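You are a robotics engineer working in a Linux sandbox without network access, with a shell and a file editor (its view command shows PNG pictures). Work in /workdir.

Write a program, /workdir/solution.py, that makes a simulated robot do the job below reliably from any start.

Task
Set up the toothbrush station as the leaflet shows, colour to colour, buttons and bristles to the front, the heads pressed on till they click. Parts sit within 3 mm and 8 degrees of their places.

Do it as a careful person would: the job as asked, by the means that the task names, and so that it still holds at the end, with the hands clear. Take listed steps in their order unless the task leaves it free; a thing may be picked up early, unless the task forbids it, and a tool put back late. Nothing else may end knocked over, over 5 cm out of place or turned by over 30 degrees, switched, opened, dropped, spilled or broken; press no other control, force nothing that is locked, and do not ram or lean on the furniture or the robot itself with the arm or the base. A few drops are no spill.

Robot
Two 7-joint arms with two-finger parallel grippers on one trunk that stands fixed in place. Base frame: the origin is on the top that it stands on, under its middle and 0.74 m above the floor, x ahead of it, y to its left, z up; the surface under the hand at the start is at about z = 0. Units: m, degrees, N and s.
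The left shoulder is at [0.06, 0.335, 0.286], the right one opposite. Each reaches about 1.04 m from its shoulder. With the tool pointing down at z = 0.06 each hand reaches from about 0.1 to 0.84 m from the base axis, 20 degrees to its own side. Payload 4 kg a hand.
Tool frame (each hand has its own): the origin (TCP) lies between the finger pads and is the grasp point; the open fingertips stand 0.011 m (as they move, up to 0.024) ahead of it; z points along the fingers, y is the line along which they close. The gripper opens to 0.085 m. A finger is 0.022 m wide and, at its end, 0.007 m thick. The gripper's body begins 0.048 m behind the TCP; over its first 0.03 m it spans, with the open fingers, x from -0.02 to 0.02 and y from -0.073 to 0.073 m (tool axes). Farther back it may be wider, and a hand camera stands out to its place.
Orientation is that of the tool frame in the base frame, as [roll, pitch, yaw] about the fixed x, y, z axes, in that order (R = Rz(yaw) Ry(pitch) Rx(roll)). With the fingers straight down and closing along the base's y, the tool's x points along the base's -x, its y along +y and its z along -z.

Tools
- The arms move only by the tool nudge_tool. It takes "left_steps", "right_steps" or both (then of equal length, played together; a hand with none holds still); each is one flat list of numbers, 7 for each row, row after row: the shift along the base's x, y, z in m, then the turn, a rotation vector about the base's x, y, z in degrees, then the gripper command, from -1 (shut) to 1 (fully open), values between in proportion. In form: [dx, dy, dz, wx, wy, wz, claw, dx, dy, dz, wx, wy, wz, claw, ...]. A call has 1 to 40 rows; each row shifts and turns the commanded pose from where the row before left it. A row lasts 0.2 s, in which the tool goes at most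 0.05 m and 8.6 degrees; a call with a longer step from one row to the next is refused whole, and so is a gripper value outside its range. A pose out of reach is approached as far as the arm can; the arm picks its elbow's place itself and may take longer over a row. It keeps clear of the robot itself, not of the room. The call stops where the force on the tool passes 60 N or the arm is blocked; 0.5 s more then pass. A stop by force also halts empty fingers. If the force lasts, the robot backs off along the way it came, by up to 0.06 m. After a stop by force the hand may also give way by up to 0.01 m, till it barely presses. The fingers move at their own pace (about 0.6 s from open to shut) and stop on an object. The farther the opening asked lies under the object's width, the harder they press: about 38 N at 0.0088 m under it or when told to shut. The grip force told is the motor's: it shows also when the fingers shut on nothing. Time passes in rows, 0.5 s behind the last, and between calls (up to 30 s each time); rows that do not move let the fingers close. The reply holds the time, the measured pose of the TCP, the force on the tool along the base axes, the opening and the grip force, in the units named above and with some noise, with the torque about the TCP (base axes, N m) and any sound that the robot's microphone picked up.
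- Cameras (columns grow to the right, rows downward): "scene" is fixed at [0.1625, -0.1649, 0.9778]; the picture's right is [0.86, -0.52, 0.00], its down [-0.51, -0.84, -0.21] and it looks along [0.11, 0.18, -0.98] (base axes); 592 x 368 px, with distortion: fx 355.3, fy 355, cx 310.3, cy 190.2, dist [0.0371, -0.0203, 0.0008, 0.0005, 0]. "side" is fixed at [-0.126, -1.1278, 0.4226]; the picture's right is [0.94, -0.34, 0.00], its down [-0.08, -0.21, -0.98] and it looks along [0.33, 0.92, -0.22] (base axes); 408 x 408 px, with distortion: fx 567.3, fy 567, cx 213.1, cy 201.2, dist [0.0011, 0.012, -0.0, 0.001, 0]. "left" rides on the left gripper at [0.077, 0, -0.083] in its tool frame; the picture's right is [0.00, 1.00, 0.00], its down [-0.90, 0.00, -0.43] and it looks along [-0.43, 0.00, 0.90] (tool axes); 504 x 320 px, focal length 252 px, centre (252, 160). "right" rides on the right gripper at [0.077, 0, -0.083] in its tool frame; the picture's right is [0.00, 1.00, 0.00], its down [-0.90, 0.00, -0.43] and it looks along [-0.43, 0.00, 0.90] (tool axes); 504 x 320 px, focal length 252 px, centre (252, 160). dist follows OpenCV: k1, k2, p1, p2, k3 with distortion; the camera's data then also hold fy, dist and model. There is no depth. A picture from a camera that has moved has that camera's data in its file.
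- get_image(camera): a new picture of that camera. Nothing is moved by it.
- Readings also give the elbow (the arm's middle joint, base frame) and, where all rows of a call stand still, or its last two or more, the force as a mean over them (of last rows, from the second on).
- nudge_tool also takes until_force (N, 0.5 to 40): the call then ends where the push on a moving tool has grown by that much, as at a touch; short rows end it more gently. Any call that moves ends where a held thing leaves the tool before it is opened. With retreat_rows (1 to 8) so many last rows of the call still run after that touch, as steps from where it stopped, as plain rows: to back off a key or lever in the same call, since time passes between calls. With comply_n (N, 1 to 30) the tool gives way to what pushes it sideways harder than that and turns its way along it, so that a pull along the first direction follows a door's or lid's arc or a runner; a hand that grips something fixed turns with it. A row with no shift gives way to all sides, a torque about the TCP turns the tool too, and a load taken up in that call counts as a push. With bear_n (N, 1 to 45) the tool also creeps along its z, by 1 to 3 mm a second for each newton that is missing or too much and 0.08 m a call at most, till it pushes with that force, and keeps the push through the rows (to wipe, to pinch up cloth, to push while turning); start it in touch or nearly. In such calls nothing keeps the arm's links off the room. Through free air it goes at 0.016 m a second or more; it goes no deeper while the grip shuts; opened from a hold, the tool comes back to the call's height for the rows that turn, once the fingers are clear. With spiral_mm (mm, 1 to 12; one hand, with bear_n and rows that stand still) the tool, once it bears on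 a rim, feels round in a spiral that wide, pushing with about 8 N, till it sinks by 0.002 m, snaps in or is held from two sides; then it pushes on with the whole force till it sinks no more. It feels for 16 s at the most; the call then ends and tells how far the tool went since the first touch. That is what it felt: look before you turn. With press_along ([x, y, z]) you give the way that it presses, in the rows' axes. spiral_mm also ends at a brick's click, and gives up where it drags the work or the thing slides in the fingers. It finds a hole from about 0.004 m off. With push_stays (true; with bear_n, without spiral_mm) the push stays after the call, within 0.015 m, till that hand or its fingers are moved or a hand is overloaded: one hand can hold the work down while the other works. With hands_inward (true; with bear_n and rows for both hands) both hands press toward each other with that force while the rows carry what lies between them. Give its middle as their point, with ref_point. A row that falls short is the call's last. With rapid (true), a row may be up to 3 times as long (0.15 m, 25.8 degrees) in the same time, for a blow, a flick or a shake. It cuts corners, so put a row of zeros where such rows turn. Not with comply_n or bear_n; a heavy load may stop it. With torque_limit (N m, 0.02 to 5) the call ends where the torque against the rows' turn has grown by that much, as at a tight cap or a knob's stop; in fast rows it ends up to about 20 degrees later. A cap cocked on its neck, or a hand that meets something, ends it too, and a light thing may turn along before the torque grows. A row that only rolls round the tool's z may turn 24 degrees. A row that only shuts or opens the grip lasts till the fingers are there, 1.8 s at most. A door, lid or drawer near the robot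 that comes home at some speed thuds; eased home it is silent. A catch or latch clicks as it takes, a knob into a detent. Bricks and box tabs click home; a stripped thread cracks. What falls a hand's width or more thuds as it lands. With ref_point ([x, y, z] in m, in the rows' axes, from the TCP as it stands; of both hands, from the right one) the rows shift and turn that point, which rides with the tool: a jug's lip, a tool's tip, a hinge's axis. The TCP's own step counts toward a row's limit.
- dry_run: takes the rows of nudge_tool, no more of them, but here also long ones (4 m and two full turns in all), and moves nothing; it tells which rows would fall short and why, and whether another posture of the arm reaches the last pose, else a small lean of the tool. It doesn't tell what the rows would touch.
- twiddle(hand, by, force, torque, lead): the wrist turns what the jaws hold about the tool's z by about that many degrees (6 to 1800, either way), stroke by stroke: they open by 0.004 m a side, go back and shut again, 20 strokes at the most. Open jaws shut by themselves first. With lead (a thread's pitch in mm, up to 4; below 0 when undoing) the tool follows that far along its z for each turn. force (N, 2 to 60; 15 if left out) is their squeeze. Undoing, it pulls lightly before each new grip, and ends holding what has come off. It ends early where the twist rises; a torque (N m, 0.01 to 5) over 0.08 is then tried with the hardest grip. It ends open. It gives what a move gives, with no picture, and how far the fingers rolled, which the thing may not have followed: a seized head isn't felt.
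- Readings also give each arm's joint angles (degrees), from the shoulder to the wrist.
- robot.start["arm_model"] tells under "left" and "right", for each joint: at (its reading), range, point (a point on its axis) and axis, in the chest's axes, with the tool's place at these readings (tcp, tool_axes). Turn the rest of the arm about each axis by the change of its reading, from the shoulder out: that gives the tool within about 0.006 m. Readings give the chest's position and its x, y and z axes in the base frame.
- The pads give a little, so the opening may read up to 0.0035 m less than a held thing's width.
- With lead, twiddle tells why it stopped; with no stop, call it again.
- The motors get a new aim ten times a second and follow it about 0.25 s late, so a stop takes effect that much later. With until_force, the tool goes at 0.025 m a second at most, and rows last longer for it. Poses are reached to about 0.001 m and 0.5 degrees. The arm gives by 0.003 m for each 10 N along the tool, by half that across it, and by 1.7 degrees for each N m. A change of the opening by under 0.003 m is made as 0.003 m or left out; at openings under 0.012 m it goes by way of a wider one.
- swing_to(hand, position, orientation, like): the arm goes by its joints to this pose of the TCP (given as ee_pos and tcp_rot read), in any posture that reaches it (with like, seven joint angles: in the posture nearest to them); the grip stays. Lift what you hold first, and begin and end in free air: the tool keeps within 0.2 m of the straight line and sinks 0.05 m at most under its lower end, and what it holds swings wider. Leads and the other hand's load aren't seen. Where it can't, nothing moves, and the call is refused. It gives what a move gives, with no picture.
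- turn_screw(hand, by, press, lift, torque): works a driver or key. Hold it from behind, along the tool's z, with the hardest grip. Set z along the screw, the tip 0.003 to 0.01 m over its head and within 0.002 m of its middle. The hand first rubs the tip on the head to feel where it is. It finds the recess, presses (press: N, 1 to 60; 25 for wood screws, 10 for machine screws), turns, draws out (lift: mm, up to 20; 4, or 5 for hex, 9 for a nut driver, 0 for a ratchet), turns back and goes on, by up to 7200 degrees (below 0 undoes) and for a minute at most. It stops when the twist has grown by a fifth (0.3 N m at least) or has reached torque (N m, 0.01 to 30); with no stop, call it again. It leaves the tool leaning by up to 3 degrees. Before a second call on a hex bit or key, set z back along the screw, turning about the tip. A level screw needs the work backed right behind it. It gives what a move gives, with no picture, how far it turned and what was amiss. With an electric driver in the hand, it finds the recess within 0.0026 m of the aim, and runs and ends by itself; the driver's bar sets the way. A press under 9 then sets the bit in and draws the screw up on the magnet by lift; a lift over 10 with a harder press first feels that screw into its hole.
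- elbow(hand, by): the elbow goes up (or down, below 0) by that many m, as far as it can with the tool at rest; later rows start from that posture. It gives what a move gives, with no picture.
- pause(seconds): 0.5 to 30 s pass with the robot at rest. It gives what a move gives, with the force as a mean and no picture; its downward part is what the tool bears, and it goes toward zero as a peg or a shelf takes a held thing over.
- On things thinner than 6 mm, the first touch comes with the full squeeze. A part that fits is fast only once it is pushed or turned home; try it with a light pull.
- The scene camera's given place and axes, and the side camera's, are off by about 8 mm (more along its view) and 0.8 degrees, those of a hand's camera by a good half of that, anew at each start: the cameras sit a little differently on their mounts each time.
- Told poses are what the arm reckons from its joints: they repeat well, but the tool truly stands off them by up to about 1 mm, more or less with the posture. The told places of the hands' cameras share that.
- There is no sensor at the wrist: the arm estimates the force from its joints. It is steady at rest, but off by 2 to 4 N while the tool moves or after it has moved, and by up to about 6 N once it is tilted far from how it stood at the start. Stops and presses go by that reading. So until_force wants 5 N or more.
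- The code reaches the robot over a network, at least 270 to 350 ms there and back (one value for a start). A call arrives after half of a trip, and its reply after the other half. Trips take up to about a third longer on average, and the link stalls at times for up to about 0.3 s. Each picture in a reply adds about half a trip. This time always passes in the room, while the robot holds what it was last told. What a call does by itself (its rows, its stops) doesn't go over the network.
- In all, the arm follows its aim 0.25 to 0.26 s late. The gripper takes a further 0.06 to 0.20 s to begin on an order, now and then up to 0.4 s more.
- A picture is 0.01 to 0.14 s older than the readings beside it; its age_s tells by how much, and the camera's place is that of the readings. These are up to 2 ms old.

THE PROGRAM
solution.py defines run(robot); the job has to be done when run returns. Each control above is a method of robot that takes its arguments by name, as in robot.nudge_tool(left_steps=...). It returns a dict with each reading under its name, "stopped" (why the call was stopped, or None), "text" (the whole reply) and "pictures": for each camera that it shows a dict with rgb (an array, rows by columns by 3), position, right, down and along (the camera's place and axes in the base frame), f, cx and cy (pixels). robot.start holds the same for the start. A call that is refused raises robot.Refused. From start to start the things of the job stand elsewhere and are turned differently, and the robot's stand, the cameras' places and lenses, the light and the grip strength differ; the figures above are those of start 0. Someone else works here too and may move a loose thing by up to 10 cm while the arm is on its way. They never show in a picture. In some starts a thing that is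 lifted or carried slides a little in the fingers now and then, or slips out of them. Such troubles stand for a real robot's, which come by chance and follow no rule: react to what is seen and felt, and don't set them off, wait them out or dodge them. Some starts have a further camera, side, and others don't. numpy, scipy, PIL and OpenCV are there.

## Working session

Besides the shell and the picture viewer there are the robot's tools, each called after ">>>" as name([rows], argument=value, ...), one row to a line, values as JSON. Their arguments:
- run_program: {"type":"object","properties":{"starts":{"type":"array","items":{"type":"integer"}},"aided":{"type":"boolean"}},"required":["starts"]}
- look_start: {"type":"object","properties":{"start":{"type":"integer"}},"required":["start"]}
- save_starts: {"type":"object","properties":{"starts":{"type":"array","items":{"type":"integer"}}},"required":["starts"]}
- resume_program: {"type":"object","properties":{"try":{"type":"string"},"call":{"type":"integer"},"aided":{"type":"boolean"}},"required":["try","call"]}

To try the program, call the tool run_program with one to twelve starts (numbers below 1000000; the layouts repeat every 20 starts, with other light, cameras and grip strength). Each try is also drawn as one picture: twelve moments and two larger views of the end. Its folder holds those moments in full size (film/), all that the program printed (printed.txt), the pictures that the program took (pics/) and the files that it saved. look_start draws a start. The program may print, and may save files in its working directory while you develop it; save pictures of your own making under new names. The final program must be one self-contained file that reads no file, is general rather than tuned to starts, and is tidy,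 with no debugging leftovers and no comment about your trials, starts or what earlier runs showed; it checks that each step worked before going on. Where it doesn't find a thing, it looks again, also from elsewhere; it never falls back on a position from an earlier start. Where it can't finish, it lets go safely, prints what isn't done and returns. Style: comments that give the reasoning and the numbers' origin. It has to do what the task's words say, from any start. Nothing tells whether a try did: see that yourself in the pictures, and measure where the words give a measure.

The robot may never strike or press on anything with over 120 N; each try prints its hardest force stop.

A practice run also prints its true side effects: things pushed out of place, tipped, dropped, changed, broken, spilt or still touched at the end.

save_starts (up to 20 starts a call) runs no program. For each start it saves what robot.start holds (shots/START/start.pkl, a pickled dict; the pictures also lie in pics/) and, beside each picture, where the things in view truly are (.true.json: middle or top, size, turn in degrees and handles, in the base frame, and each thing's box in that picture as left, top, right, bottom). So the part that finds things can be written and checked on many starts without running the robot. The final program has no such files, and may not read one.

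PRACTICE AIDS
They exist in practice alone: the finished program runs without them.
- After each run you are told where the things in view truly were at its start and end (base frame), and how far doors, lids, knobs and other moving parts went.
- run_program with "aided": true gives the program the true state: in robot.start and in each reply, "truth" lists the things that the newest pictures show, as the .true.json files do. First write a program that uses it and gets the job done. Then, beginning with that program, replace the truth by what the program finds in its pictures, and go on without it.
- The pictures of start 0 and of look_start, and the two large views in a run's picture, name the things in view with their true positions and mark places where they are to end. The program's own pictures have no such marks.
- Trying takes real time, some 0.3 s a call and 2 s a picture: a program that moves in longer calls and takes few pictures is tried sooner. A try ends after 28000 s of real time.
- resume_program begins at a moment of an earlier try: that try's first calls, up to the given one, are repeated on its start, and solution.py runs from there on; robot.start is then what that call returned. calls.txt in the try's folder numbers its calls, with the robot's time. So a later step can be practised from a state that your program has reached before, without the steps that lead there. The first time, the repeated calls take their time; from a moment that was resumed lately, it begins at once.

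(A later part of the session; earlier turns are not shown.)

```bash
cd /workdir; ls; ls src dev runs | head -80; cat src/a_head.py src/b_hand.py
```

```text
dev
pics
runs
shots
solution.py
src
start0
dev:
ba.py
ba13.py
base.py
col.py
col2.py
corr0.npy
corr13.npy
e1.py
e2.py
e3.py
e4.py
e5.py
e6.py
e7.py
geo.py
ik.py
m.png
m0.png
m1.png
m2.png
m3.png
mont.py
off.py
p1.py
p2.py
pp.sh
t1.py
t2.py
t3.py
t4.py
t5.py
t6.py
tr.py
tr.txt

runs:
002_start1
003_start0
004_start0
005_start0
006_start1
007_start12
008_start13
008_start15
008_start16
008_start32
008_start4
008_start9
009_start13
010_start13
011_start10
011_start12
011_start19
011_start26
011_start3
011_start31
011_start7
011_start8
012_start3

src:
a_head.py
b_hand.py
c_view.py
d_parts.py
"""Set up the toothbrush station: handles, rings, heads (pressed till they click), sand timer.

Everything is found with the two hand cameras.  They are first calibrated on the station's
coloured socket frames.  Each part is then located by fitting its outline to colour evidence in
several pictures, and a grasp is chosen that is free of collisions both where the part lies and
where it has to go.  A part that cannot go there in one grasp is first stood up or laid out on a
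free spot.  Every step ends with a look, and what is not in its place is done again.

Units are m, degrees and N.  The kit's measures were taken from calibrated close-up pictures,
the gripper's from its data sheet.
"""
import cv2
import numpy as np
from scipy.ndimage import map_coordinates, maximum_filter1d
from scipy.optimize import least_squares
from scipy.spatial.transform import Rotation

# ---------------------------------------------------------------------------------------------
# Poses
# ---------------------------------------------------------------------------------------------
UP = np.array([0.0, 0.0, 1.0])
DOWN = np.diag([-1.0, 1.0, -1.0])  # fingers down, closing along y, camera on the robot's side


def turn(vector):
    """Rotation matrices from rotation vectors in degrees."""
    return Rotation.from_rotvec(np.array(vector, float), degrees=True).as_matrix()


def turn_z(angle):
    return turn(np.multiply.outer(angle, UP))


def angle_between(a, b):
    return np.degrees(np.arccos(np.clip(np.sum(a * b, axis=-1), -1, 1)))


def upright_turn(axis):
    """Rotation vector of the shortest turn that takes the vertical to this axis."""
    about = np.cross(UP, axis) + [1e-9, 0, 0]
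    return about / np.linalg.norm(about, axis=-1, keepdims=True) * angle_between(axis, UP)[..., None]


def frame(place, axes=np.eye(3)):
    """Homogeneous transforms (also many at once)."""
    shape = np.broadcast_shapes(np.shape(place)[:-1], np.shape(axes)[:-2])
    result = np.zeros(shape + (4, 4))
    result[..., :3, :3], result[..., :3, 3], result[..., 3, 3] = axes, place, 1
    return result


def carry(pose, points):
    """Points (n x 3) given in a frame, in the frame's parent."""
    return points @ np.swapaxes(pose[..., :3, :3], -1, -2) + pose[..., None, :3, 3]


def raised(pose, height):
    return frame(height * UP) @ pose


def tool_pose(place, yaw=0.0, lean=(0.0, 0.0)):
    """The tool turned by yaw from DOWN, then leaning by a rotation vector about x and y."""
    return frame(place, turn([*lean, 0]) @ turn_z(yaw) @ DOWN)


# ---------------------------------------------------------------------------------------------
# The gripper (tool frame)
# ---------------------------------------------------------------------------------------------
FULL_OPENING = 0.085
PAD_HALF_WIDTH, PAD_LENGTH = 0.011, 0.0375
CAMERA_PLACE = np.array([0.077, 0.0, -0.083])
CAMERA_ALONG = np.array([-0.43, 0.0, 0.90])
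WRIST_BACK, UPPER_ARM, FOREARM = 0.31, 0.421, 0.314  # from the arm model


def fingertip(opening):
    """How far the fingertips stand ahead of the TCP: they swing on 57.5 mm links."""
    return np.sqrt(0.0575 ** 2 - (opening / 2 - 0.0057) ** 2) - 0.033


def box_corners(x, y, z):
    return np.array([[a, b, c] for a in x for b in y for c in z], float)


def finger_blocks(opening):
    """Both fingers as convex blocks, each a pair of rectangles (x range, y range, z)."""
    inner, tip = opening / 2, fingertip(opening)
    pad, link = (-PAD_HALF_WIDTH, PAD_HALF_WIDTH), (-0.0195, 0.0195)
    blocks = [
        [(pad, (inner, inner + 0.007), tip), (pad, (inner, inner + 0.013), tip - 0.006)],
        [(pad, (inner, inner + 0.013), tip - 0.006), (pad, (inner, inner + 0.014), tip - 0.034)],
        [((-0.0135, 0.0135), (inner + 0.002, inner + 0.016), tip - 0.034),
         ((-0.0135, 0.0135), (inner + 0.002, inner + 0.030), tip - 0.051)],
        [((-0.0135, 0.0135), (inner + 0.015, inner + 0.030), tip - 0.051),
         ((-0.0135, 0.0135), (0.040, 0.073), -0.076)],
        [(link, (inner + 0.002, inner + 0.014), tip - 0.038), (link, (0.006, 0.020), -0.075)],
    ]
    return blocks + [[(x, (-y[1], -y[0]), z) for x, y, z in block] for block in blocks]


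# ---------------------------------------------------------------------------------------------
# One arm with its gripper and camera
# ---------------------------------------------------------------------------------------------
class Hand:
    """Paths are interpolated in (x, y, z, lean about x, lean about y, yaw).  The yaw is kept
    within the turn that the last joint has, so a path never crosses that joint's end."""

    def __init__(self, robot, name):
        self.robot, self.name = robot, name
        self.side = 1 if name == 'left' else -1
        self.shoulder = np.array([0.06, 0.335 * self.side, 0.286])
        self.park = tool_pose([0.34, 0.37 * self.side, 0.34])
        self.mount = np.zeros(6)  # the camera's shift (m) and turn (rad) from its told place
        self.white = None  # the colour that this camera gives the station
        self.take_reply(robot.start)
        self.aim = self.pose  # the commanded pose, to which rows are relative
        self.jaws = FULL_OPENING  # the commanded opening

    def take_reply(self, reply):
        axes = Rotation.from_euler('xyz', reply[self.name + '_tcp_rot'], degrees=True).as_matrix()
        self.pose = frame(reply[self.name + '_ee_pos'], axes)
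        self.opening = reply[self.name + '_opening']
        self.squeeze = reply[self.name + '_finger_force']
        self.force = np.array(reply[self.name + '_force'], float)
        self.elbow = np.array(reply[self.name + '_elbow'], float)
        self.stopped = reply.get('stopped')
        self.heard = ' '.join(line for line in reply.get('text', '').splitlines() if 'heard' in line)

    def coordinates(self, pose):
        lean = upright_turn(-pose[..., :3, 2])
        level = turn(-lean) @ pose[..., :3, :3] @ DOWN
        yaw = np.degrees(np.arctan2(level[..., 1, 0], level[..., 0, 0]))
        yaw = self.side * ((self.side * yaw + 40) % 360 - 40)
        return np.concatenate([pose[..., :3, 3], lean[..., :2], yaw[..., None]], axis=-1)

    def between(self, start, end, step, angle):
        """Poses from just after start to end, at most a step (m) and an angle apart."""
        a, b = self.coordinates(start), self.coordinates(end)
        swing = np.linalg.norm(b[3:5] - a[3:5]) + abs(b[5] - a[5])
        count = int(max(1, np.ceil(np.linalg.norm(b[:3] - a[:3]) / step), np.ceil(swing / angle)))
        q = np.linspace(a, b, count + 1)[1:]
        return frame(q[:, :3], turn(np.c_[q[:, 3:5], np.zeros(count)]) @ turn_z(q[:, 5]) @ DOWN)

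    def rows(self, path, step, angle):
        rows, last = [], self.aim
        for target in path:
            for pose in self.between(last, target, step, angle):
                spin = Rotation.from_matrix(pose[:3, :3] @ last[:3, :3].T).as_rotvec(degrees=True)
                rows.append([*(pose[:3, 3] - last[:3, 3]), *spin, 2 * self.jaws / FULL_OPENING - 1])
                last = pose
        return rows

    def steps(self, rows):
        return {self.name + '_steps': [float(value) for row in rows for value in row]}

    def move(self, *path, step=0.04, rest=0, **options):
        """Go through these poses; False if a touch or anything else ended the move."""
        path = list(path) + [path[-1]] * rest
        rows = self.rows(path, step, 8)
        for first in range(0, len(rows), 40):
            self.take_reply(self.robot.nudge_tool(**self.steps(rows[first:first + 40]), **options))
            if self.stopped:
                self.aim = self.pose
                return False
        self.aim = self.pose if 'bear_n' in options else path[-1]
        return True

    def miss(self, target):
        return np.linalg.norm(self.pose[:3, 3] - target[:3, 3])

    def trim(self, target, tolerance=0.0004):
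        """In free air: take out what joint friction has left of a move."""
        for _ in range(2):
            if self.miss(target) > tolerance:
                self.aim = self.pose
                self.move(target)
        self.aim = target if self.miss(target) < 0.003 else self.pose

    def set_jaws(self, opening):
        self.jaws = float(np.clip(opening, 0, FULL_OPENING))
        self.move(self.aim, rest=2)

    def can_follow(self, path):
        rows = self.rows(path, 0.3, 60)
        try:
            return 'every row is in reach' in self.robot.dry_run(**self.steps(rows[:40]))['text']
        except self.robot.Refused:
            return False

    def spans(self, poses):
        """A quick test of reach for many poses, with the elbow up.  The elbow joint ends at 145
        degrees and the wrist joint at 117; some degrees of both are kept in reserve."""
        along = poses[..., :3, 2]
        reach = poses[..., :3, 3] - WRIST_BACK * along - self.shoulder
        length = np.linalg.norm(reach, axis=-1, keepdims=True)
        line = reach / length
        above = UP - line * line[..., 2:]
        above /= np.linalg.norm(above, axis=-1, keepdims=True)
        part = np.clip((FOREARM ** 2 + length ** 2 - UPPER_ARM ** 2) / (2 * FOREARM * length), -1, 1)
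        forearm = line * part - above * np.sqrt(1 - part ** 2)
        return (length[..., 0] > 0.26) & (length[..., 0] < 0.72) & (angle_between(forearm, along) < 112)

    def straighten(self, pose):
        """Swing to a pose in the posture with the elbow up, which has most room in its joints."""
        angles = Rotation.from_matrix(pose[:3, :3]).as_euler('xyz', degrees=True)
        try:
            self.take_reply(self.robot.swing_to(
                hand=self.name, position=pose[:3, 3].tolist(), orientation=angles.tolist(),
                like=[0, 10, -30, 100, 10, 70, 150]))
            self.aim = self.pose
        except self.robot.Refused:
            self.move(pose)

    def picture(self):
        self.move(self.aim)  # a still row: the picture may be 0.14 s older than its readings
        return View(self, self.robot.get_image(camera=self.name)['pictures'][self.name])


def looking_at(point, distance, yaw=0.0, lean=(0.0, 0.0)):
    """The tool pose that has this point in the middle of the hand camera's picture."""
    axes = tool_pose(point, yaw, lean)[:3, :3]
    return frame(point - axes @ (CAMERA_PLACE + distance * CAMERA_ALONG), axes)
```

```bash
cd /workdir; cat src/c_view.py
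```

```text
# ---------------------------------------------------------------------------------------------
# Pictures
# ---------------------------------------------------------------------------------------------
def ramp(value, low, high):
    return np.clip((value - low) / (high - low), 0, 1)


def chroma(rgb, white):
    """log(R/G) and log(G/B) against white, which shade hardly changes.  The cameras bleach
    highlights, which the inner logarithm undoes; the 12 calms the noise in the dark."""
    level = np.log(-np.log(1 - np.minimum(rgb * white[1] / white + 12, 270) / 280))
    return level[..., :2] - level[..., 1:]


def colour_evidence(rgb, white, colour):
    """How surely each pixel has this colour, from 0 to 1.  The chromas are: board (-0.3, 0.3),
    wood (0.1, 0.2) to (0.45, 0.6), blue (-0.6, -0.85), pink (0.9, -0.3), orange (1.05, 1.0),
    yellow (0.3, 1.6), a head's body (0, 0.1), its bristles and the sand (-0.35, -0.2).  Each ramp
    is centred about halfway to the neighbouring colour."""
    if colour == 'hole':  # darker than its neighbourhood
        level = rgb.max(axis=2) + 5
        return 1 - cv2.GaussianBlur(level, (0, 0), 1) / cv2.GaussianBlur(cv2.dilate(level, np.ones((13, 13))), (0, 0), 2)
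    red, warm = np.moveaxis(chroma(rgb, white), -1, 0)
    lit = ramp(rgb[..., 1] / white[1], 0.12, 0.25)
    if colour == 'blue':
        return ramp(-warm, 0.15, 0.55) * ramp(-red, -0.3, -0.1)
    if colour == 'pink':
        return ramp(red - warm, 0.2, 0.8) * ramp(red, 0.15, 0.4) * ramp(-warm, -0.3, -0.1)
    if colour == 'orange':
        return ramp(red, 0.48, 0.8) * ramp(warm, 0.2, 0.45) * ramp(red - 0.45 * warm, 0, 0.25)
    if colour == 'yellow':
        return ramp(warm - red, 0.4, 0.9) * ramp(warm, 0.65, 1.0)
    if colour == 'cyan':
        return ramp(-red, 0.05, 0.2) * ramp(-warm, -0.12, 0.02) * ramp(warm, -0.6, -0.4) * lit
    ground = np.minimum(np.hypot(red + 0.31, warm - 0.29), np.hypot(red - 0.24, warm - 0.34))
    pale = np.minimum(np.hypot(red, warm - 0.08), np.hypot(red + 0.3, warm + 0.15))
    return ramp(ground - pale, -0.15, 0.2) * ramp(-pale, -0.4, -0.28) * lit


class View:
    """A picture of a hand camera.  What the gripper hides counts as unknown (NaN)."""

    def __init__(self, hand, picture):
        self.hand, self.tool, self.opening = hand, hand.pose, hand.opening
        self.rgb = cv2.GaussianBlur(np.asarray(picture['rgb'], np.float32), (0, 0), 0.6)
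        axes = np.array([picture['right'], picture['down'], picture['along']]).T
        self.told = frame(picture['position'], Rotation.from_matrix(axes).as_matrix())
        self.focal = picture['f']
        self.centre = np.array([picture['cx'], picture['cy']]) - 0.5

    def camera(self, mount=None):
        mount = self.hand.mount if mount is None else mount
        return self.told @ frame(mount[:3], turn(np.degrees(mount[3:])))

    @property
    def eye(self):
        return self.camera()[:3, 3]

    def pixels(self, local):
        return local[..., :2] / np.maximum(local[..., 2:], 1e-3) * self.focal + self.centre

    def project(self, points, mount=None):
        camera = self.camera(mount)
        return self.pixels((points - camera[:3, 3]) @ camera[:3, :3])

    def rays(self, pixels):
        return np.c_[(pixels - self.centre) / self.focal, np.ones(len(pixels))] @ self.camera()[:3, :3].T

    def hidden(self, solids, margin=2):
        """The pixels behind the fingers and behind these convex sets of points."""
        fingers = [carry(self.tool, np.vstack([box_corners(x, y, [z]) for x, y, z in block]))
                   for block in finger_blocks(self.opening)]
        mask = np.zeros(self.rgb.shape[:2], np.uint8)
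        for points in fingers + list(solids):
            corners = np.clip(self.project(points), -3000, 3000).round().astype(np.int32)
            cv2.fillConvexPoly(mask, cv2.convexHull(corners), 1)
        return cv2.dilate(mask, np.ones((2 * margin + 1,) * 2, np.uint8)) > 0

    def evidence(self, colour, solids=()):
        found = colour_evidence(self.rgb, self.hand.white, colour).astype(np.float32)
        found[self.hidden(solids)] = np.nan
        return found


def sample(image, pixels):
    """Bilinear values at an (n x m x 2) array of pixels; NaN outside of the picture."""
    pixels = np.clip(pixels, -9, 9999).astype(np.float32)
    return np.vstack([cv2.remap(image, part, None, cv2.INTER_LINEAR, borderValue=(np.nan,) * 4)
                      for part in np.array_split(pixels, len(pixels) // 30000 + 1)])


# ---------------------------------------------------------------------------------------------
# The station.  Its frame: origin on the table under its middle, -x to the front.
# ---------------------------------------------------------------------------------------------
BOARD_TOP, SOCKET_FLOOR, STATION_TOP = 0.009, 0.017, 0.033
SOCKETS = {'blue': 0.068, 'orange': 0.016, 'pink': -0.036}  # y of each colour's socket
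TIMER_HOLE = -0.083
FRAME_HALF = np.array([0.0166, 0.0186])  # outer edge of the 4 mm wide coloured frames


def frame_edges(count):
    """Points on the outer edges of the three coloured frames, and their outward normals."""
    along = np.linspace(-0.75, 0.75, count)
    places = [(side, t) for side in (-1, 1) for t in along] + [(t, side) for side in (-1, 1) for t in along]
    normals = np.c_[np.trunc(places), np.zeros(4 * count)]
    points = [np.c_[places * FRAME_HALF + [0, y], np.full(4 * count, STATION_TOP)] for y in SOCKETS.values()]
    return np.array(points), np.array([normals] * 3)


def station_pose(x, y, yaw):
    return frame(np.stack(np.broadcast_arrays(x, y, 0.0), axis=-1), turn_z(yaw))


def match_station(view, guess, reach, step, yaws, solids=()):
    """Search a grid round the guess (x, y, yaw) for the three frames on white."""
    points, normals = frame_edges(2)
    white = view.evidence('white', solids)
    colours = [view.evidence(colour, solids) for colour in SOCKETS]
    x, y = (a.ravel() for a in np.meshgrid(*[np.arange(-reach, reach + 1e-9, step)] * 2))
    best = (0.0, guess)
    for yaw in guess[2] + np.array(yaws, float):
        poses = station_pose(guess[0] + x, guess[1] + y, yaw)
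        match = np.mean([np.nan_to_num(sample(colour, view.project(carry(poses, p - 0.002 * n))) *
                                       sample(white, view.project(carry(poses, p + 0.004 * n))))
                         for colour, p, n in zip(colours, points, normals)], axis=(0, 2))
        i = match.argmax()
        if match[i] > best[0]:
            best = (match[i], np.array([guess[0] + x[i], guess[1] + y[i], yaw]))
    return best


def measure_edges(view, station, solids=()):
    """Find the frames' outer edges within 3 pixels of where this station pose puts them.
    Returns the model points that were found, their pixels and the edge normals in the picture."""
    points, normals = (a.reshape(-1, 3) for a in frame_edges(9))
    pose = station_pose(*station)
    at, outside, beside = (view.project(carry(pose, points + 0.001 * shift))
                           for shift in (0, normals, np.cross(normals, UP)))
    across = (beside - at)[:, ::-1] * [1, -1]
    across *= (np.sign(np.sum(across * (outside - at), axis=1)) / np.linalg.norm(across, axis=1))[:, None]
    level = view.rgb / view.hand.white
    whiteness = (level.min(axis=2) - 0.7 * level.max(axis=2)).astype(np.float32)  # any colour is low
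    whiteness[view.hidden(solids)] = np.nan
    offsets = np.arange(-3.75, 3.8, 0.25)
    profile = sample(whiteness, at[:, None] + offsets[:, None] * across[:, None])
    rise, offsets = np.nan_to_num(profile[:, 6:] - profile[:, :-6]), offsets[3:-3]
    peak = rise.max(axis=1, keepdims=True)
    weight = np.clip(rise - 0.6 * peak, 0, None) * (abs(offsets - offsets[rise.argmax(axis=1), None]) < 1.6)
    shift = weight @ offsets / (weight.sum(axis=1) + 1e-9)
    found = (peak[:, 0] > 0.07) & np.isfinite(profile).all(axis=1)
    return points[found], (at + shift[:, None] * across)[found], across[found]


def fit_station(views, guesses, calibrate, solids=()):
    """The station's (x, y, yaw) from the frames' edges, and with calibrate also the mount of
    the camera.  Blur moves every edge outward alike, which is one more unknown."""
    hand = views[0].hand
    unknowns = np.r_[np.mean(guesses, axis=0), 0.0, hand.mount if calibrate else []]
    for _ in range(3):
        edges = [measure_edges(view, guess, solids) for view, guess in zip(views, guesses)]

        def residuals(u):
            mount = u[4:] if calibrate else hand.mount
            errors = [np.sum((view.project(carry(station_pose(*u[:3]), points), mount) - at) * across, axis=1) + u[3]
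                      for view, (points, at, across) in zip(views, edges)]
            # Mounts are told to about 4 mm and 0.45 degrees; that counts as 0.3 pixels.
            return np.concatenate(errors + [u[3:4], 0.3 * mount / ([0.004] * 3 + [0.008] * 3)])

        scale = np.array([1e-3, 1e-3, 0.3, 1] + [1e-3] * 6)[:len(unknowns)]
        unknowns = least_squares(residuals, unknowns, loss='soft_l1', f_scale=0.4, x_scale=scale).x
        guesses = [unknowns[:3]] * len(views)
        if calibrate:
            hand.mount = unknowns[4:]
    return unknowns[:3], int(np.sum(abs(residuals(unknowns)[:-7]) < 0.7))


def station_white(view, station):
    points, normals = (a.reshape(-1, 3) for a in frame_edges(5))
    around = carry(station_pose(*station), points + 0.006 * normals)
    return np.nanmedian(sample(view.rgb, view.project(around)[None])[0], axis=0)
```

```bash
cd /workdir; cat src/d_parts.py
```

```text
# ---------------------------------------------------------------------------------------------
# The parts.  Their frames: origin in the middle, z up as they finally stand, -x to the front.
# ---------------------------------------------------------------------------------------------
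class Piece:
    """A column with rounded-rectangle sections (z, x of the middle, flat x, flat y, radius)."""

    def __init__(self, colour, sections, samples=6, ends=(-1, 1)):
        self.colour, self.ends, self.sections = colour, ends, np.array(sections, float)
        low, high = self.sections[[0, -1], 0]
        self.sides = self.at(low + (high - low) * (np.arange(samples) + 0.5) / samples)
        around = np.linspace(0, 2 * np.pi, 36, endpoint=False)[:, None]
        self.hull = self.rim(self.sections, around[::3]).reshape(-1, 3)
        dense = self.at(np.linspace(low, high, int((high - low) / 0.002) + 2))
        filled = np.vstack([dense] + [self.sections[[0, -1]] * [1, 1, k, k, k] for k in (0.2, 0.5, 0.75)])
        self.skin = self.rim(filled, around).reshape(-1, 3)

    def at(self, heights):
        return np.stack([np.interp(heights, self.sections[:, 0], column) for column in self.sections.T], axis=-1)

    @staticmethod
    def rim(sections, angles):
        """The points of these sections where the surface faces these azimuths."""
        z, x, flat_x, flat_y, radius = sections.T
        cos, sin = np.cos(angles), np.sin(angles)
        return np.stack(np.broadcast_arrays(x + flat_x * np.tanh(4 * cos) + radius * cos,
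                                            flat_y * np.tanh(4 * sin) + radius * sin, z), axis=-1)

    def outline(self, eyes):
        """The outline seen from each eye (part frame): its points and their outward directions."""
        x, y, z = (eyes - [self.sides[0, 1], 0, 0]).T[..., None]
        facing = np.arctan2(y, x)
        half = np.arccos(np.minimum(1, self.sides[:, 4].mean() / np.hypot(x, y)))
        arc, count = np.linspace(-0.85, 0.85, 7), len(self.sides)
        angles = [np.repeat(facing + half, count, axis=1), np.repeat(facing - half, count, axis=1)]
        sections, lengthwise = [self.sides, self.sides], [np.zeros(2 * count)]
        for end in self.ends:  # of an end that faces the eye the far rim is the outline, else the near
            section = self.sections[-1 if end > 0 else 0]
            angles.append(np.where(end * (z - section[0]) > 0, facing + np.pi + (np.pi - half) * arc,
                                   facing + half * arc))
            sections.append(np.tile(section, (len(arc), 1)))
            lengthwise.append(np.full(len(arc), 0.7 * end))
        angles, lengthwise = np.hstack(angles), np.concatenate(lengthwise)
        radial = np.sqrt(1 - lengthwise ** 2)
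        outward = np.stack(np.broadcast_arrays(radial * np.cos(angles), radial * np.sin(angles), lengthwise), axis=-1)
        return self.rim(np.vstack(sections), angles), outward


def rod(colour, low, high, radius, samples=2):
    return Piece(colour, [(low, 0, 0, 0, radius), (high, 0, 0, 0, radius)], samples)


class Hold:
    """A stretch of a part's axis that the pads may take, with the part's width there.  The
    azimuths are those of the jaws (0: closing along y), None where the part is round."""

    def __init__(self, low, high, width, centres, azimuths=None, cost=0.0, keep_off=None, final=True):
        self.axis = np.outer(np.arange(low + 0.0005, high, 0.001), UP)
        self.width, self.centres, self.azimuths = width, centres, azimuths
        self.cost, self.keep_off, self.final = cost, keep_off, final


class Part:
    """pose is where it was last seen.  marks tell which way round it is: (colour, points,
    weight of that colour there, the direction from which they show or None).  entry is how far it sinks from the first
    rim to its seat, and most_lean how far the tool may lean while it is put there."""
    marks, round, reversible, socketed, rests_on = (), False, False, False, None

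    def __init__(self, name, pieces):
        self.name, self.pieces = name, pieces
        self.skin = np.vstack([piece.skin for piece in pieces])
        self.hull = np.vstack([piece.hull for piece in pieces])
        self.pose, self.seat, self.done = None, None, False

    def solids(self, pose=None):
        return [carry(self.pose if pose is None else pose, piece.hull) for piece in self.pieces]

    def underside(self, poses):
        """How far the lowest point lies under the middle."""
        return -np.min(poses[..., 2, :3] @ self.hull.T, axis=-1)


class Handle(Part):
    socketed = True
    entry, most_lean, bites, good_overlap = 0.016, 20, (0.012, 0.007), 0.015
    holds = [Hold(-0.06, 0.046, 0.027, (0.042, 0.039, 0.03, 0.02, 0, -0.02, -0.045), (0, 180)),
             Hold(-0.06, 0.046, 0.023, (0.042, 0.039, -0.025, -0.045), (90, 270), 1.0, keep_off=(0, 0.022))]

    def __init__(self, colour):
        body = [(z, 0, 0.0035, 0.0055, r) for z, r in ((-0.075, 0.007), (-0.06, 0.008), (0.04, 0.008), (0.051, 0.0065))]
        super().__init__(colour + ' handle', [Piece(colour, body, 12), rod(None, 0.051, 0.075, 0.0025)])
        self.seat = np.array([0, SOCKETS[colour], SOCKET_FLOOR + 0.075])
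        self.marks = [(colour, box_corners([-0.012], (-0.003, 0.003), (0.006, 0.011, 0.016)), -0.2, (-1, 0, 0)),
                      (colour, box_corners([-0.0115], (-0.003, 0.003), (-0.004, 0.027)), 0.2, (-1, 0, 0))]


class Ring(Part):
    round = reversible = True
    entry, most_lean, bites, good_overlap = 0.024, 55, (0.007, 0.004, 0.002), 0.0055
    holds = [Hold(-0.0045, 0.0045, 0.0185, (0,))]
    # The outline is nearly round from most sides; the hole's place in it tells the tilt.
    marks = [('hole', np.outer([0.004 * face], UP), 0.8, face * UP) for face in (-1, 1)]

    def __init__(self, colour, handle):
        super().__init__(colour + ' ring', [rod(colour, -0.0045, 0.0045, 0.0095)])
        self.rests_on, self.seat = handle, handle.seat + (0.051 + 0.0045) * UP


class Head(Part):
    entry, most_lean, bites, good_overlap = 0.015, 10, (0.008, 0.004), 0.012
    holds = [Hold(0.014, 0.034, 0.011, (0.022,), (0, 180)),
             Hold(-0.034, -0.008, 0.0125, (-0.026, -0.022, -0.018, -0.014), cost=0.3, final=False)]
    marks = [('cyan', box_corners((-0.010, -0.006), (-0.002, 0.002), (0.019, 0.027)), 0.1, None)]

    def __init__(self, name):
        stem = [(z, 0, 0, 0, r) for z, r in ((-0.035, 0.007), (-0.022, 0.007), (0.012, 0.0036))]
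        brush = [(z, -0.005, 0.006, 0.0035, 0.002) for z in (0.015, 0.033)]
        super().__init__(name, [Piece('white', stem, 8, ends=(-1,)), Piece('white', brush, 4, ends=(1,))])


class Timer(Part):
    round = socketed = True
    entry, most_lean, bites, good_overlap = 0.016, 55, (0.02, 0.012, 0.007), 0.007
    holds = [Hold(0.030, 0.038, 0.0235, (0.034,)),
             Hold(-0.038, -0.019, 0.0235, (-0.028,), cost=0.5, final=False),
             Hold(-0.019, 0.030, 0.0225, (0.02, 0.005), cost=1.5)]
    marks = [('cyan', np.outer((-0.016, -0.013, -0.010), UP), 0.1, None)]

    def __init__(self):
        super().__init__('sand timer', [rod('yellow', -0.038, -0.019, 0.012, 3), rod('yellow', 0.030, 0.038, 0.012),
                                        rod(None, -0.019, 0.030, 0.011)])
        self.seat = np.array([0, TIMER_HOLE, SOCKET_FLOOR + 0.038])


# ---------------------------------------------------------------------------------------------
# The room as a height map
# ---------------------------------------------------------------------------------------------
class Relief:
    CELL, CORNER, SIZE = 0.002, np.array([-0.2, -0.8]), (550, 800)

    def __init__(self, heights=None):
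        self.heights = np.zeros(self.SIZE, np.float32) if heights is None else heights

    def cells(self, points):
        index = ((points[..., :2] - self.CORNER) / self.CELL + 0.5).astype(np.int32)
        return np.clip(index[..., 0], 0, self.SIZE[0] - 1), np.clip(index[..., 1], 0, self.SIZE[1] - 1)

    def height(self, points):
        return self.heights[self.cells(points)]

    def gap(self, poses, points):
        """For each pose, the least height of these points over what stands under them."""
        world = carry(poses.astype(np.float32), points.astype(np.float32))
        return np.min(world[..., 2] - self.height(world), axis=-1)

    def within(self, corners):
        outline = cv2.convexHull(np.stack(self.cells(corners)[::-1], axis=-1))
        return cv2.fillConvexPoly(np.zeros(self.SIZE, np.uint8), outline, 1) > 0

    def add_block(self, corners):
        np.maximum(self.heights, self.within(corners) * np.float32(corners[:, 2].max()), out=self.heights)

    def add_points(self, points):
        np.maximum.at(self.heights, self.cells(points), points[:, 2])

    def widened(self, margin):
        size = 2 * round(margin / self.CELL) + 1
        return Relief(cv2.dilate(self.heights, cv2.getStructuringElement(cv2.MORPH_ELLIPSE, (size, size))))


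def pillar(x, y, radius, top):
    return rod(None, 0, top, radius * 1.03).hull + [x, y, 0]


class Scene:
    """What is known of the room.  The board lies loose, so all on it is kept in its frame."""
    BOARD = box_corners((-0.13, 0.15), (-0.33, 0.33), [BOARD_TOP])
    STATION = box_corners((-0.045, 0.045), (-0.108, 0.108), [STATION_TOP])
    ROBOT = [pillar(0.06, 0.335, 0.048, 0.4), pillar(0.06, -0.335, 0.048, 0.4),  # the arms' feet
             pillar(0, 0, 0.052, 0.06), box_corners((-0.09, 0.073), (-0.032, 0.032), [0.105]),  # the mast's foot
             box_corners((-0.2, 0.025), (-0.025, 0.025), [0.9])]

    def __init__(self):
        self.handles = [Handle(colour) for colour in ('pink', 'orange', 'blue')]
        self.rings = [Ring(handle.pieces[0].colour, handle) for handle in self.handles]
        self.heads = [Head(f'head {number}') for number in (1, 2, 3)]
        self.timer = Timer()
        self.parts = self.handles + self.rings + self.heads + [self.timer]
        self.station = None  # x, y, yaw
        self.stands = []  # the handles' holders and the heads' pegs
        self.leaflet, self.wall = None, None  # x of the leaflet's foot, y of the wall on the left

    @property
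    def frame(self):
        return station_pose(*self.station)

    def set_station(self, station):
        if self.station is None:
            # The leaflet's foot stands at least 15 mm behind the board, the wall 0.26 m beside it.
            self.leaflet, self.wall = station[0] + 0.165, station[1] + 0.59
        else:
            shift = station_pose(*station) @ np.linalg.inv(self.frame)
            for part in self.parts:
                if part.pose is not None and self.ground().height(part.pose[:3, 3]) > 0:
                    part.pose = shift @ part.pose
        self.station = np.array(station)

    def goal(self, part):
        return self.frame @ frame(part.seat)

    def ground(self):
        """What things can lie on."""
        relief = Relief()
        for block in (self.BOARD, self.STATION):
            relief.add_block(carry(self.frame, block))
        return relief

    def relief(self, without=()):
        relief = self.ground()
        for block in self.ROBOT + [carry(self.frame, stand) for stand in self.stands]:
            relief.add_block(block)
        x, y = (Relief.CORNER[i] + Relief.CELL * np.arange(Relief.SIZE[i]) for i in (0, 1))
        leaflet = np.clip((x - self.leaflet) * 1.9, 0, 0.275)  # 0.265 m high, leaning back by 30 degrees
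        relief.heights += np.outer(leaflet, abs(y - self.station[1]) < 0.34)
        relief.heights[x > self.leaflet + 0.2] = relief.heights[:, y > self.wall] = 1.0
        for part in self.parts:
            if part.pose is not None and part not in without:
                relief.add_points(carry(part.pose, part.skin))
        return relief

    def solids(self, without=()):
        return [solid for part in self.parts if part.pose is not None and part not in without for solid in part.solids()]

    def lookalikes(self, colour):
        """The station's own marks of a colour: the socket's frame and the label in front."""
        if colour not in SOCKETS:
            return []
        y = SOCKETS[colour]
        return [carry(self.frame, box_corners((-0.017, 0.017), (y - 0.019, y + 0.019), [STATION_TOP])),
                carry(self.frame, box_corners([-0.045], (y - 0.012, y + 0.012), (0.012, 0.028)))]


# ---------------------------------------------------------------------------------------------
# Finding a part's pose in pictures
# ---------------------------------------------------------------------------------------------
# Spreads of a pose search: shift (m) and turn along x, y, z, and the turn about the part's axis.
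FREE = np.array([0.004, 0.004, 0.004, 8, 8, 8, 25])
STANDING = np.array([0.002, 0.002, 0.002, 0, 0, 0, 20])
ON_ITS_FACE = np.array([0.001, 0.001, 0.001, 1, 1, 1, 0])
NEUTRAL = 0.3  # what a hidden bit of outline is worth
CONVINCING = 0.5


class Finder:
    """Rates poses of a part: its colour should lie just inside of its outline, not just outside."""

    def __init__(self, scene, part, views):
        self.part, self.views, self.ground = part, views, scene.ground()
        self.random = np.random.default_rng(0)
        colours = {piece.colour for piece in part.pieces if piece.colour} | {mark[0] for mark in part.marks}
        others = scene.solids(without=[part])
        self.evidence = [{colour: view.evidence(colour, others + scene.lookalikes(colour)) for colour in colours}
                         for view in views]
        self.cover = scene.relief(without=scene.parts)
        self.floor = Relief(cv2.erode(self.ground.heights, np.ones((3, 3))))  # no part lies deeper than this
        for y in [*SOCKETS.values(), TIMER_HOLE]:
            self.floor.heights[self.floor.within(carry(scene.frame, pillar(0, y, 0.02, 0)))] = SOCKET_FLOOR

    def rate(self, poses, band=0.0012):
        """Per pose: the score, the mean contrast along the visible outline (1 at best), and how
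        much outline is visible (in whole views).  band is how far from the outline to look."""
        score, contrast, visible = np.zeros((3, len(poses)))
        for view, evidence in zip(self.views, self.evidence):
            local = np.linalg.inv(view.camera()) @ poses
            eyes = -np.einsum('nij,ni->nj', local[:, :3, :3], local[:, :3, 3])
            width = np.maximum(band, 1.5 * local[:, 2, 3] / view.focal)[:, None, None]
            values = []
            for piece in (piece for piece in self.part.pieces if piece.colour):
                points, outward = piece.outline(eyes)
                inside, outside = (sample(evidence[piece.colour], view.pixels(carry(local, points + way * width * outward)))
                                   for way in (-1, 1))
                world = carry(poses, points)
                cover = self.cover.height(world)
                sunk = (world[..., 2] < cover - 0.002) & (cover < 0.04) & self.part.socketed & (poses[:, 2:3, 2] > 0.9)
                values.append(np.where(sunk, np.nan, inside - outside))
            values = np.hstack(values)
            contrast += np.nansum(values, axis=1) / values.shape[1]
            visible += np.isfinite(values).mean(axis=1)
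            for colour, points, weight, normal in self.part.marks:
                agrees = np.nan_to_num(sample(evidence[colour], view.pixels(carry(local, points))) - 0.4).mean(axis=1)
                shows = 1 if normal is None else ramp(eyes @ normal / np.linalg.norm(eyes, axis=1), 0.15, 0.4)
                score += weight * agrees * shows
        buried = np.clip(-self.floor.gap(poses, self.part.hull) - 0.002, 0, None)
        score += contrast - NEUTRAL * visible - 100 * buried
        return score, contrast / (visible + 1e-9), visible

    def refine(self, pose, spread, band=0.0012, rounds=10, count=140):
        """Cross-entropy search: draw poses, and draw the next ones like the best of them."""
        def varied(changes):
            axes = turn(changes[:, 3:6]) @ pose[:3, :3] @ turn_z(changes[:, 6] * (not self.part.round))
            return frame(pose[:3, 3] + changes[:, :3], axes)

        mean, covariance = np.zeros(7), np.eye(7)
        for _ in range(rounds):
            draws = self.random.multivariate_normal(mean, covariance, count)
            best = draws[np.argsort(-self.rate(varied(draws * spread), band)[0])[:count // 7]]
            covariance = 0.25 * covariance + 0.75 * (best - mean).T @ (best - mean) / len(best)
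            mean = best.mean(axis=0)
        return varied(mean[None] * spread)[0]

    def best_of(self, poses, handicap=0.0):
        return poses[int(np.argmax(self.rate(np.array(poses))[0] - handicap))]

    def polish(self, pose):
        """Fit closely, trying the ways round that look alike, and prefer the pose in which the
        part would rest: exactly upright, or a lying handle on one of its faces."""
        part = self.part
        pose = self.refine(pose, FREE * 0.5, 0.002, 6)
        turns = [0] if part.round else [0, 90, 180, 270]
        flips = [0] if part.reversible or pose[2, 2] > 0.9 else [0, 180]
        middle = -0.012 * isinstance(part, Handle) * UP  # of what is coloured
        ways = [pose @ frame(middle) @ frame(-turn([flip, 0, 0]) @ middle, turn([flip, 0, 0]) @ turn_z(spin))
                for flip in flips for spin in turns]
        pose = self.refine(self.best_of([self.refine(way, FREE * 0.4, 0.002, 4) for way in ways]), FREE * 0.2)
        if part.reversible and pose[2, 2] < 0:
            pose = pose @ frame([0, 0, 0], turn([180, 0, 0]))
        if angle_between(pose[:3, 2], UP) < (25 if part.reversible else 7):
            level = frame(pose[:3, 3], turn(-upright_turn(pose[:3, 2])) @ pose[:3, :3])
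            return self.best_of([pose, self.refine(level, STANDING * 0.5)], np.array([0.02 * len(self.views), 0]))
        if isinstance(part, Handle) and pose[2, 2] < 0.8:
            spin = np.degrees(np.arctan2(pose[2, 1], pose[2, 0]))
            return self.refine(pose @ frame([0, 0, 0], turn_z((spin + 45) % 90 - 45)), ON_ITS_FACE)
        return pose

    def guesses(self, count):
        """Random resting poses that put some point of the part on a blob of its colour."""
        part, random, poses = self.part, self.random, []
        spots = [(piece.colour, piece.sides[:, [1, 2, 0]] * [1, 0, 1]) for piece in part.pieces if piece.colour]
        spots += [(colour, points) for colour, points, _, normal in part.marks if normal is None]
        for view, evidence in zip(self.views, self.evidence):
            for colour, points in spots:
                blobs = (np.nan_to_num(evidence[colour]) > 0.5).astype(np.uint8)
                labels = cv2.connectedComponents(blobs)[1]
                v, u = np.nonzero(cv2.erode(blobs, np.ones((2, 2), np.uint8)))
                rays = view.rays(np.c_[u, v])
                depth = cv2.distanceTransform(blobs, cv2.DIST_L2, 3)[v, u] ** 2  # the middles count most
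                weight = depth / np.bincount(labels[v, u], depth)[labels[v, u]] ** 0.75
                weight *= self.cover.height(view.eye + rays * (0.03 - view.eye[2]) / rays[:, 2:]) < 0.3
                if weight.sum() == 0:
                    continue
                n = count // len(self.views) // len(spots)
                rays = rays[random.choice(len(rays), n, p=weight / weight.sum())]
                tilt = np.choose(random.choice(3, n, p=(0.25, 0.55, 0.2)), [0, 90, random.uniform(0, 110, n)])
                axes = (turn_z(random.uniform(0, 360, n)) @ turn(np.outer(tilt, [0, 1, 0]))
                        @ turn_z(random.uniform(0, 360, n)))
                arm = np.einsum('nij,nj->ni', axes, points[random.integers(len(points), size=n)])
                over_ground = part.underside(axes) + arm[:, 2]
                ground = BOARD_TOP
                for _ in range(2):
                    place = view.eye + rays * ((ground + over_ground - view.eye[2]) / rays[:, 2])[:, None] - arm
                    ground = self.ground.height(place)
                poses.append(frame(place, axes)[(self.cover.height(place) < 0.06) & (rays[:, 2] < -0.3)])
        return np.concatenate(poses) if poses else np.zeros((0, 4, 4))

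    def convincing(self, pose):
        _, contrast, visible = self.rate(pose[None], 0.002)
        return contrast[0] > CONVINCING and visible[0] > 0.7

    def follow(self, pose):
        """The part's pose if it is still about here, else None."""
        pose = self.polish(self.refine(pose, FREE * 0.7, 0.003, 5))
        return pose if self.convincing(pose) else None

    def search(self):
        """The part's pose wherever these pictures show it, else None."""
        poses = self.guesses(8000)
        if len(poses) == 0:
            return None
        score, _, visible = self.rate(poses, 0.004)
        poses = poses[np.argsort(-(score + 0.2 * visible * (score > -0.2 * visible)))[:400]]
        starts = []
        while len(poses) and len(starts) < 8:
            starts.append(self.refine(poses[0], FREE, 0.003, 7, 100))
            alike = abs(poses[:, :3, 2] @ poses[0, :3, 2]) > 0.85
            poses = poses[~(alike & (np.linalg.norm(poses[:, :3, 3] - poses[0, :3, 3], axis=1) < 0.02))]
        starts = np.array(starts)[np.argsort(-self.rate(np.array(starts), 0.002)[0])[:2]]
        pose = self.best_of([self.polish(start) for start in starts])
        return pose if self.convincing(pose) else None
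```

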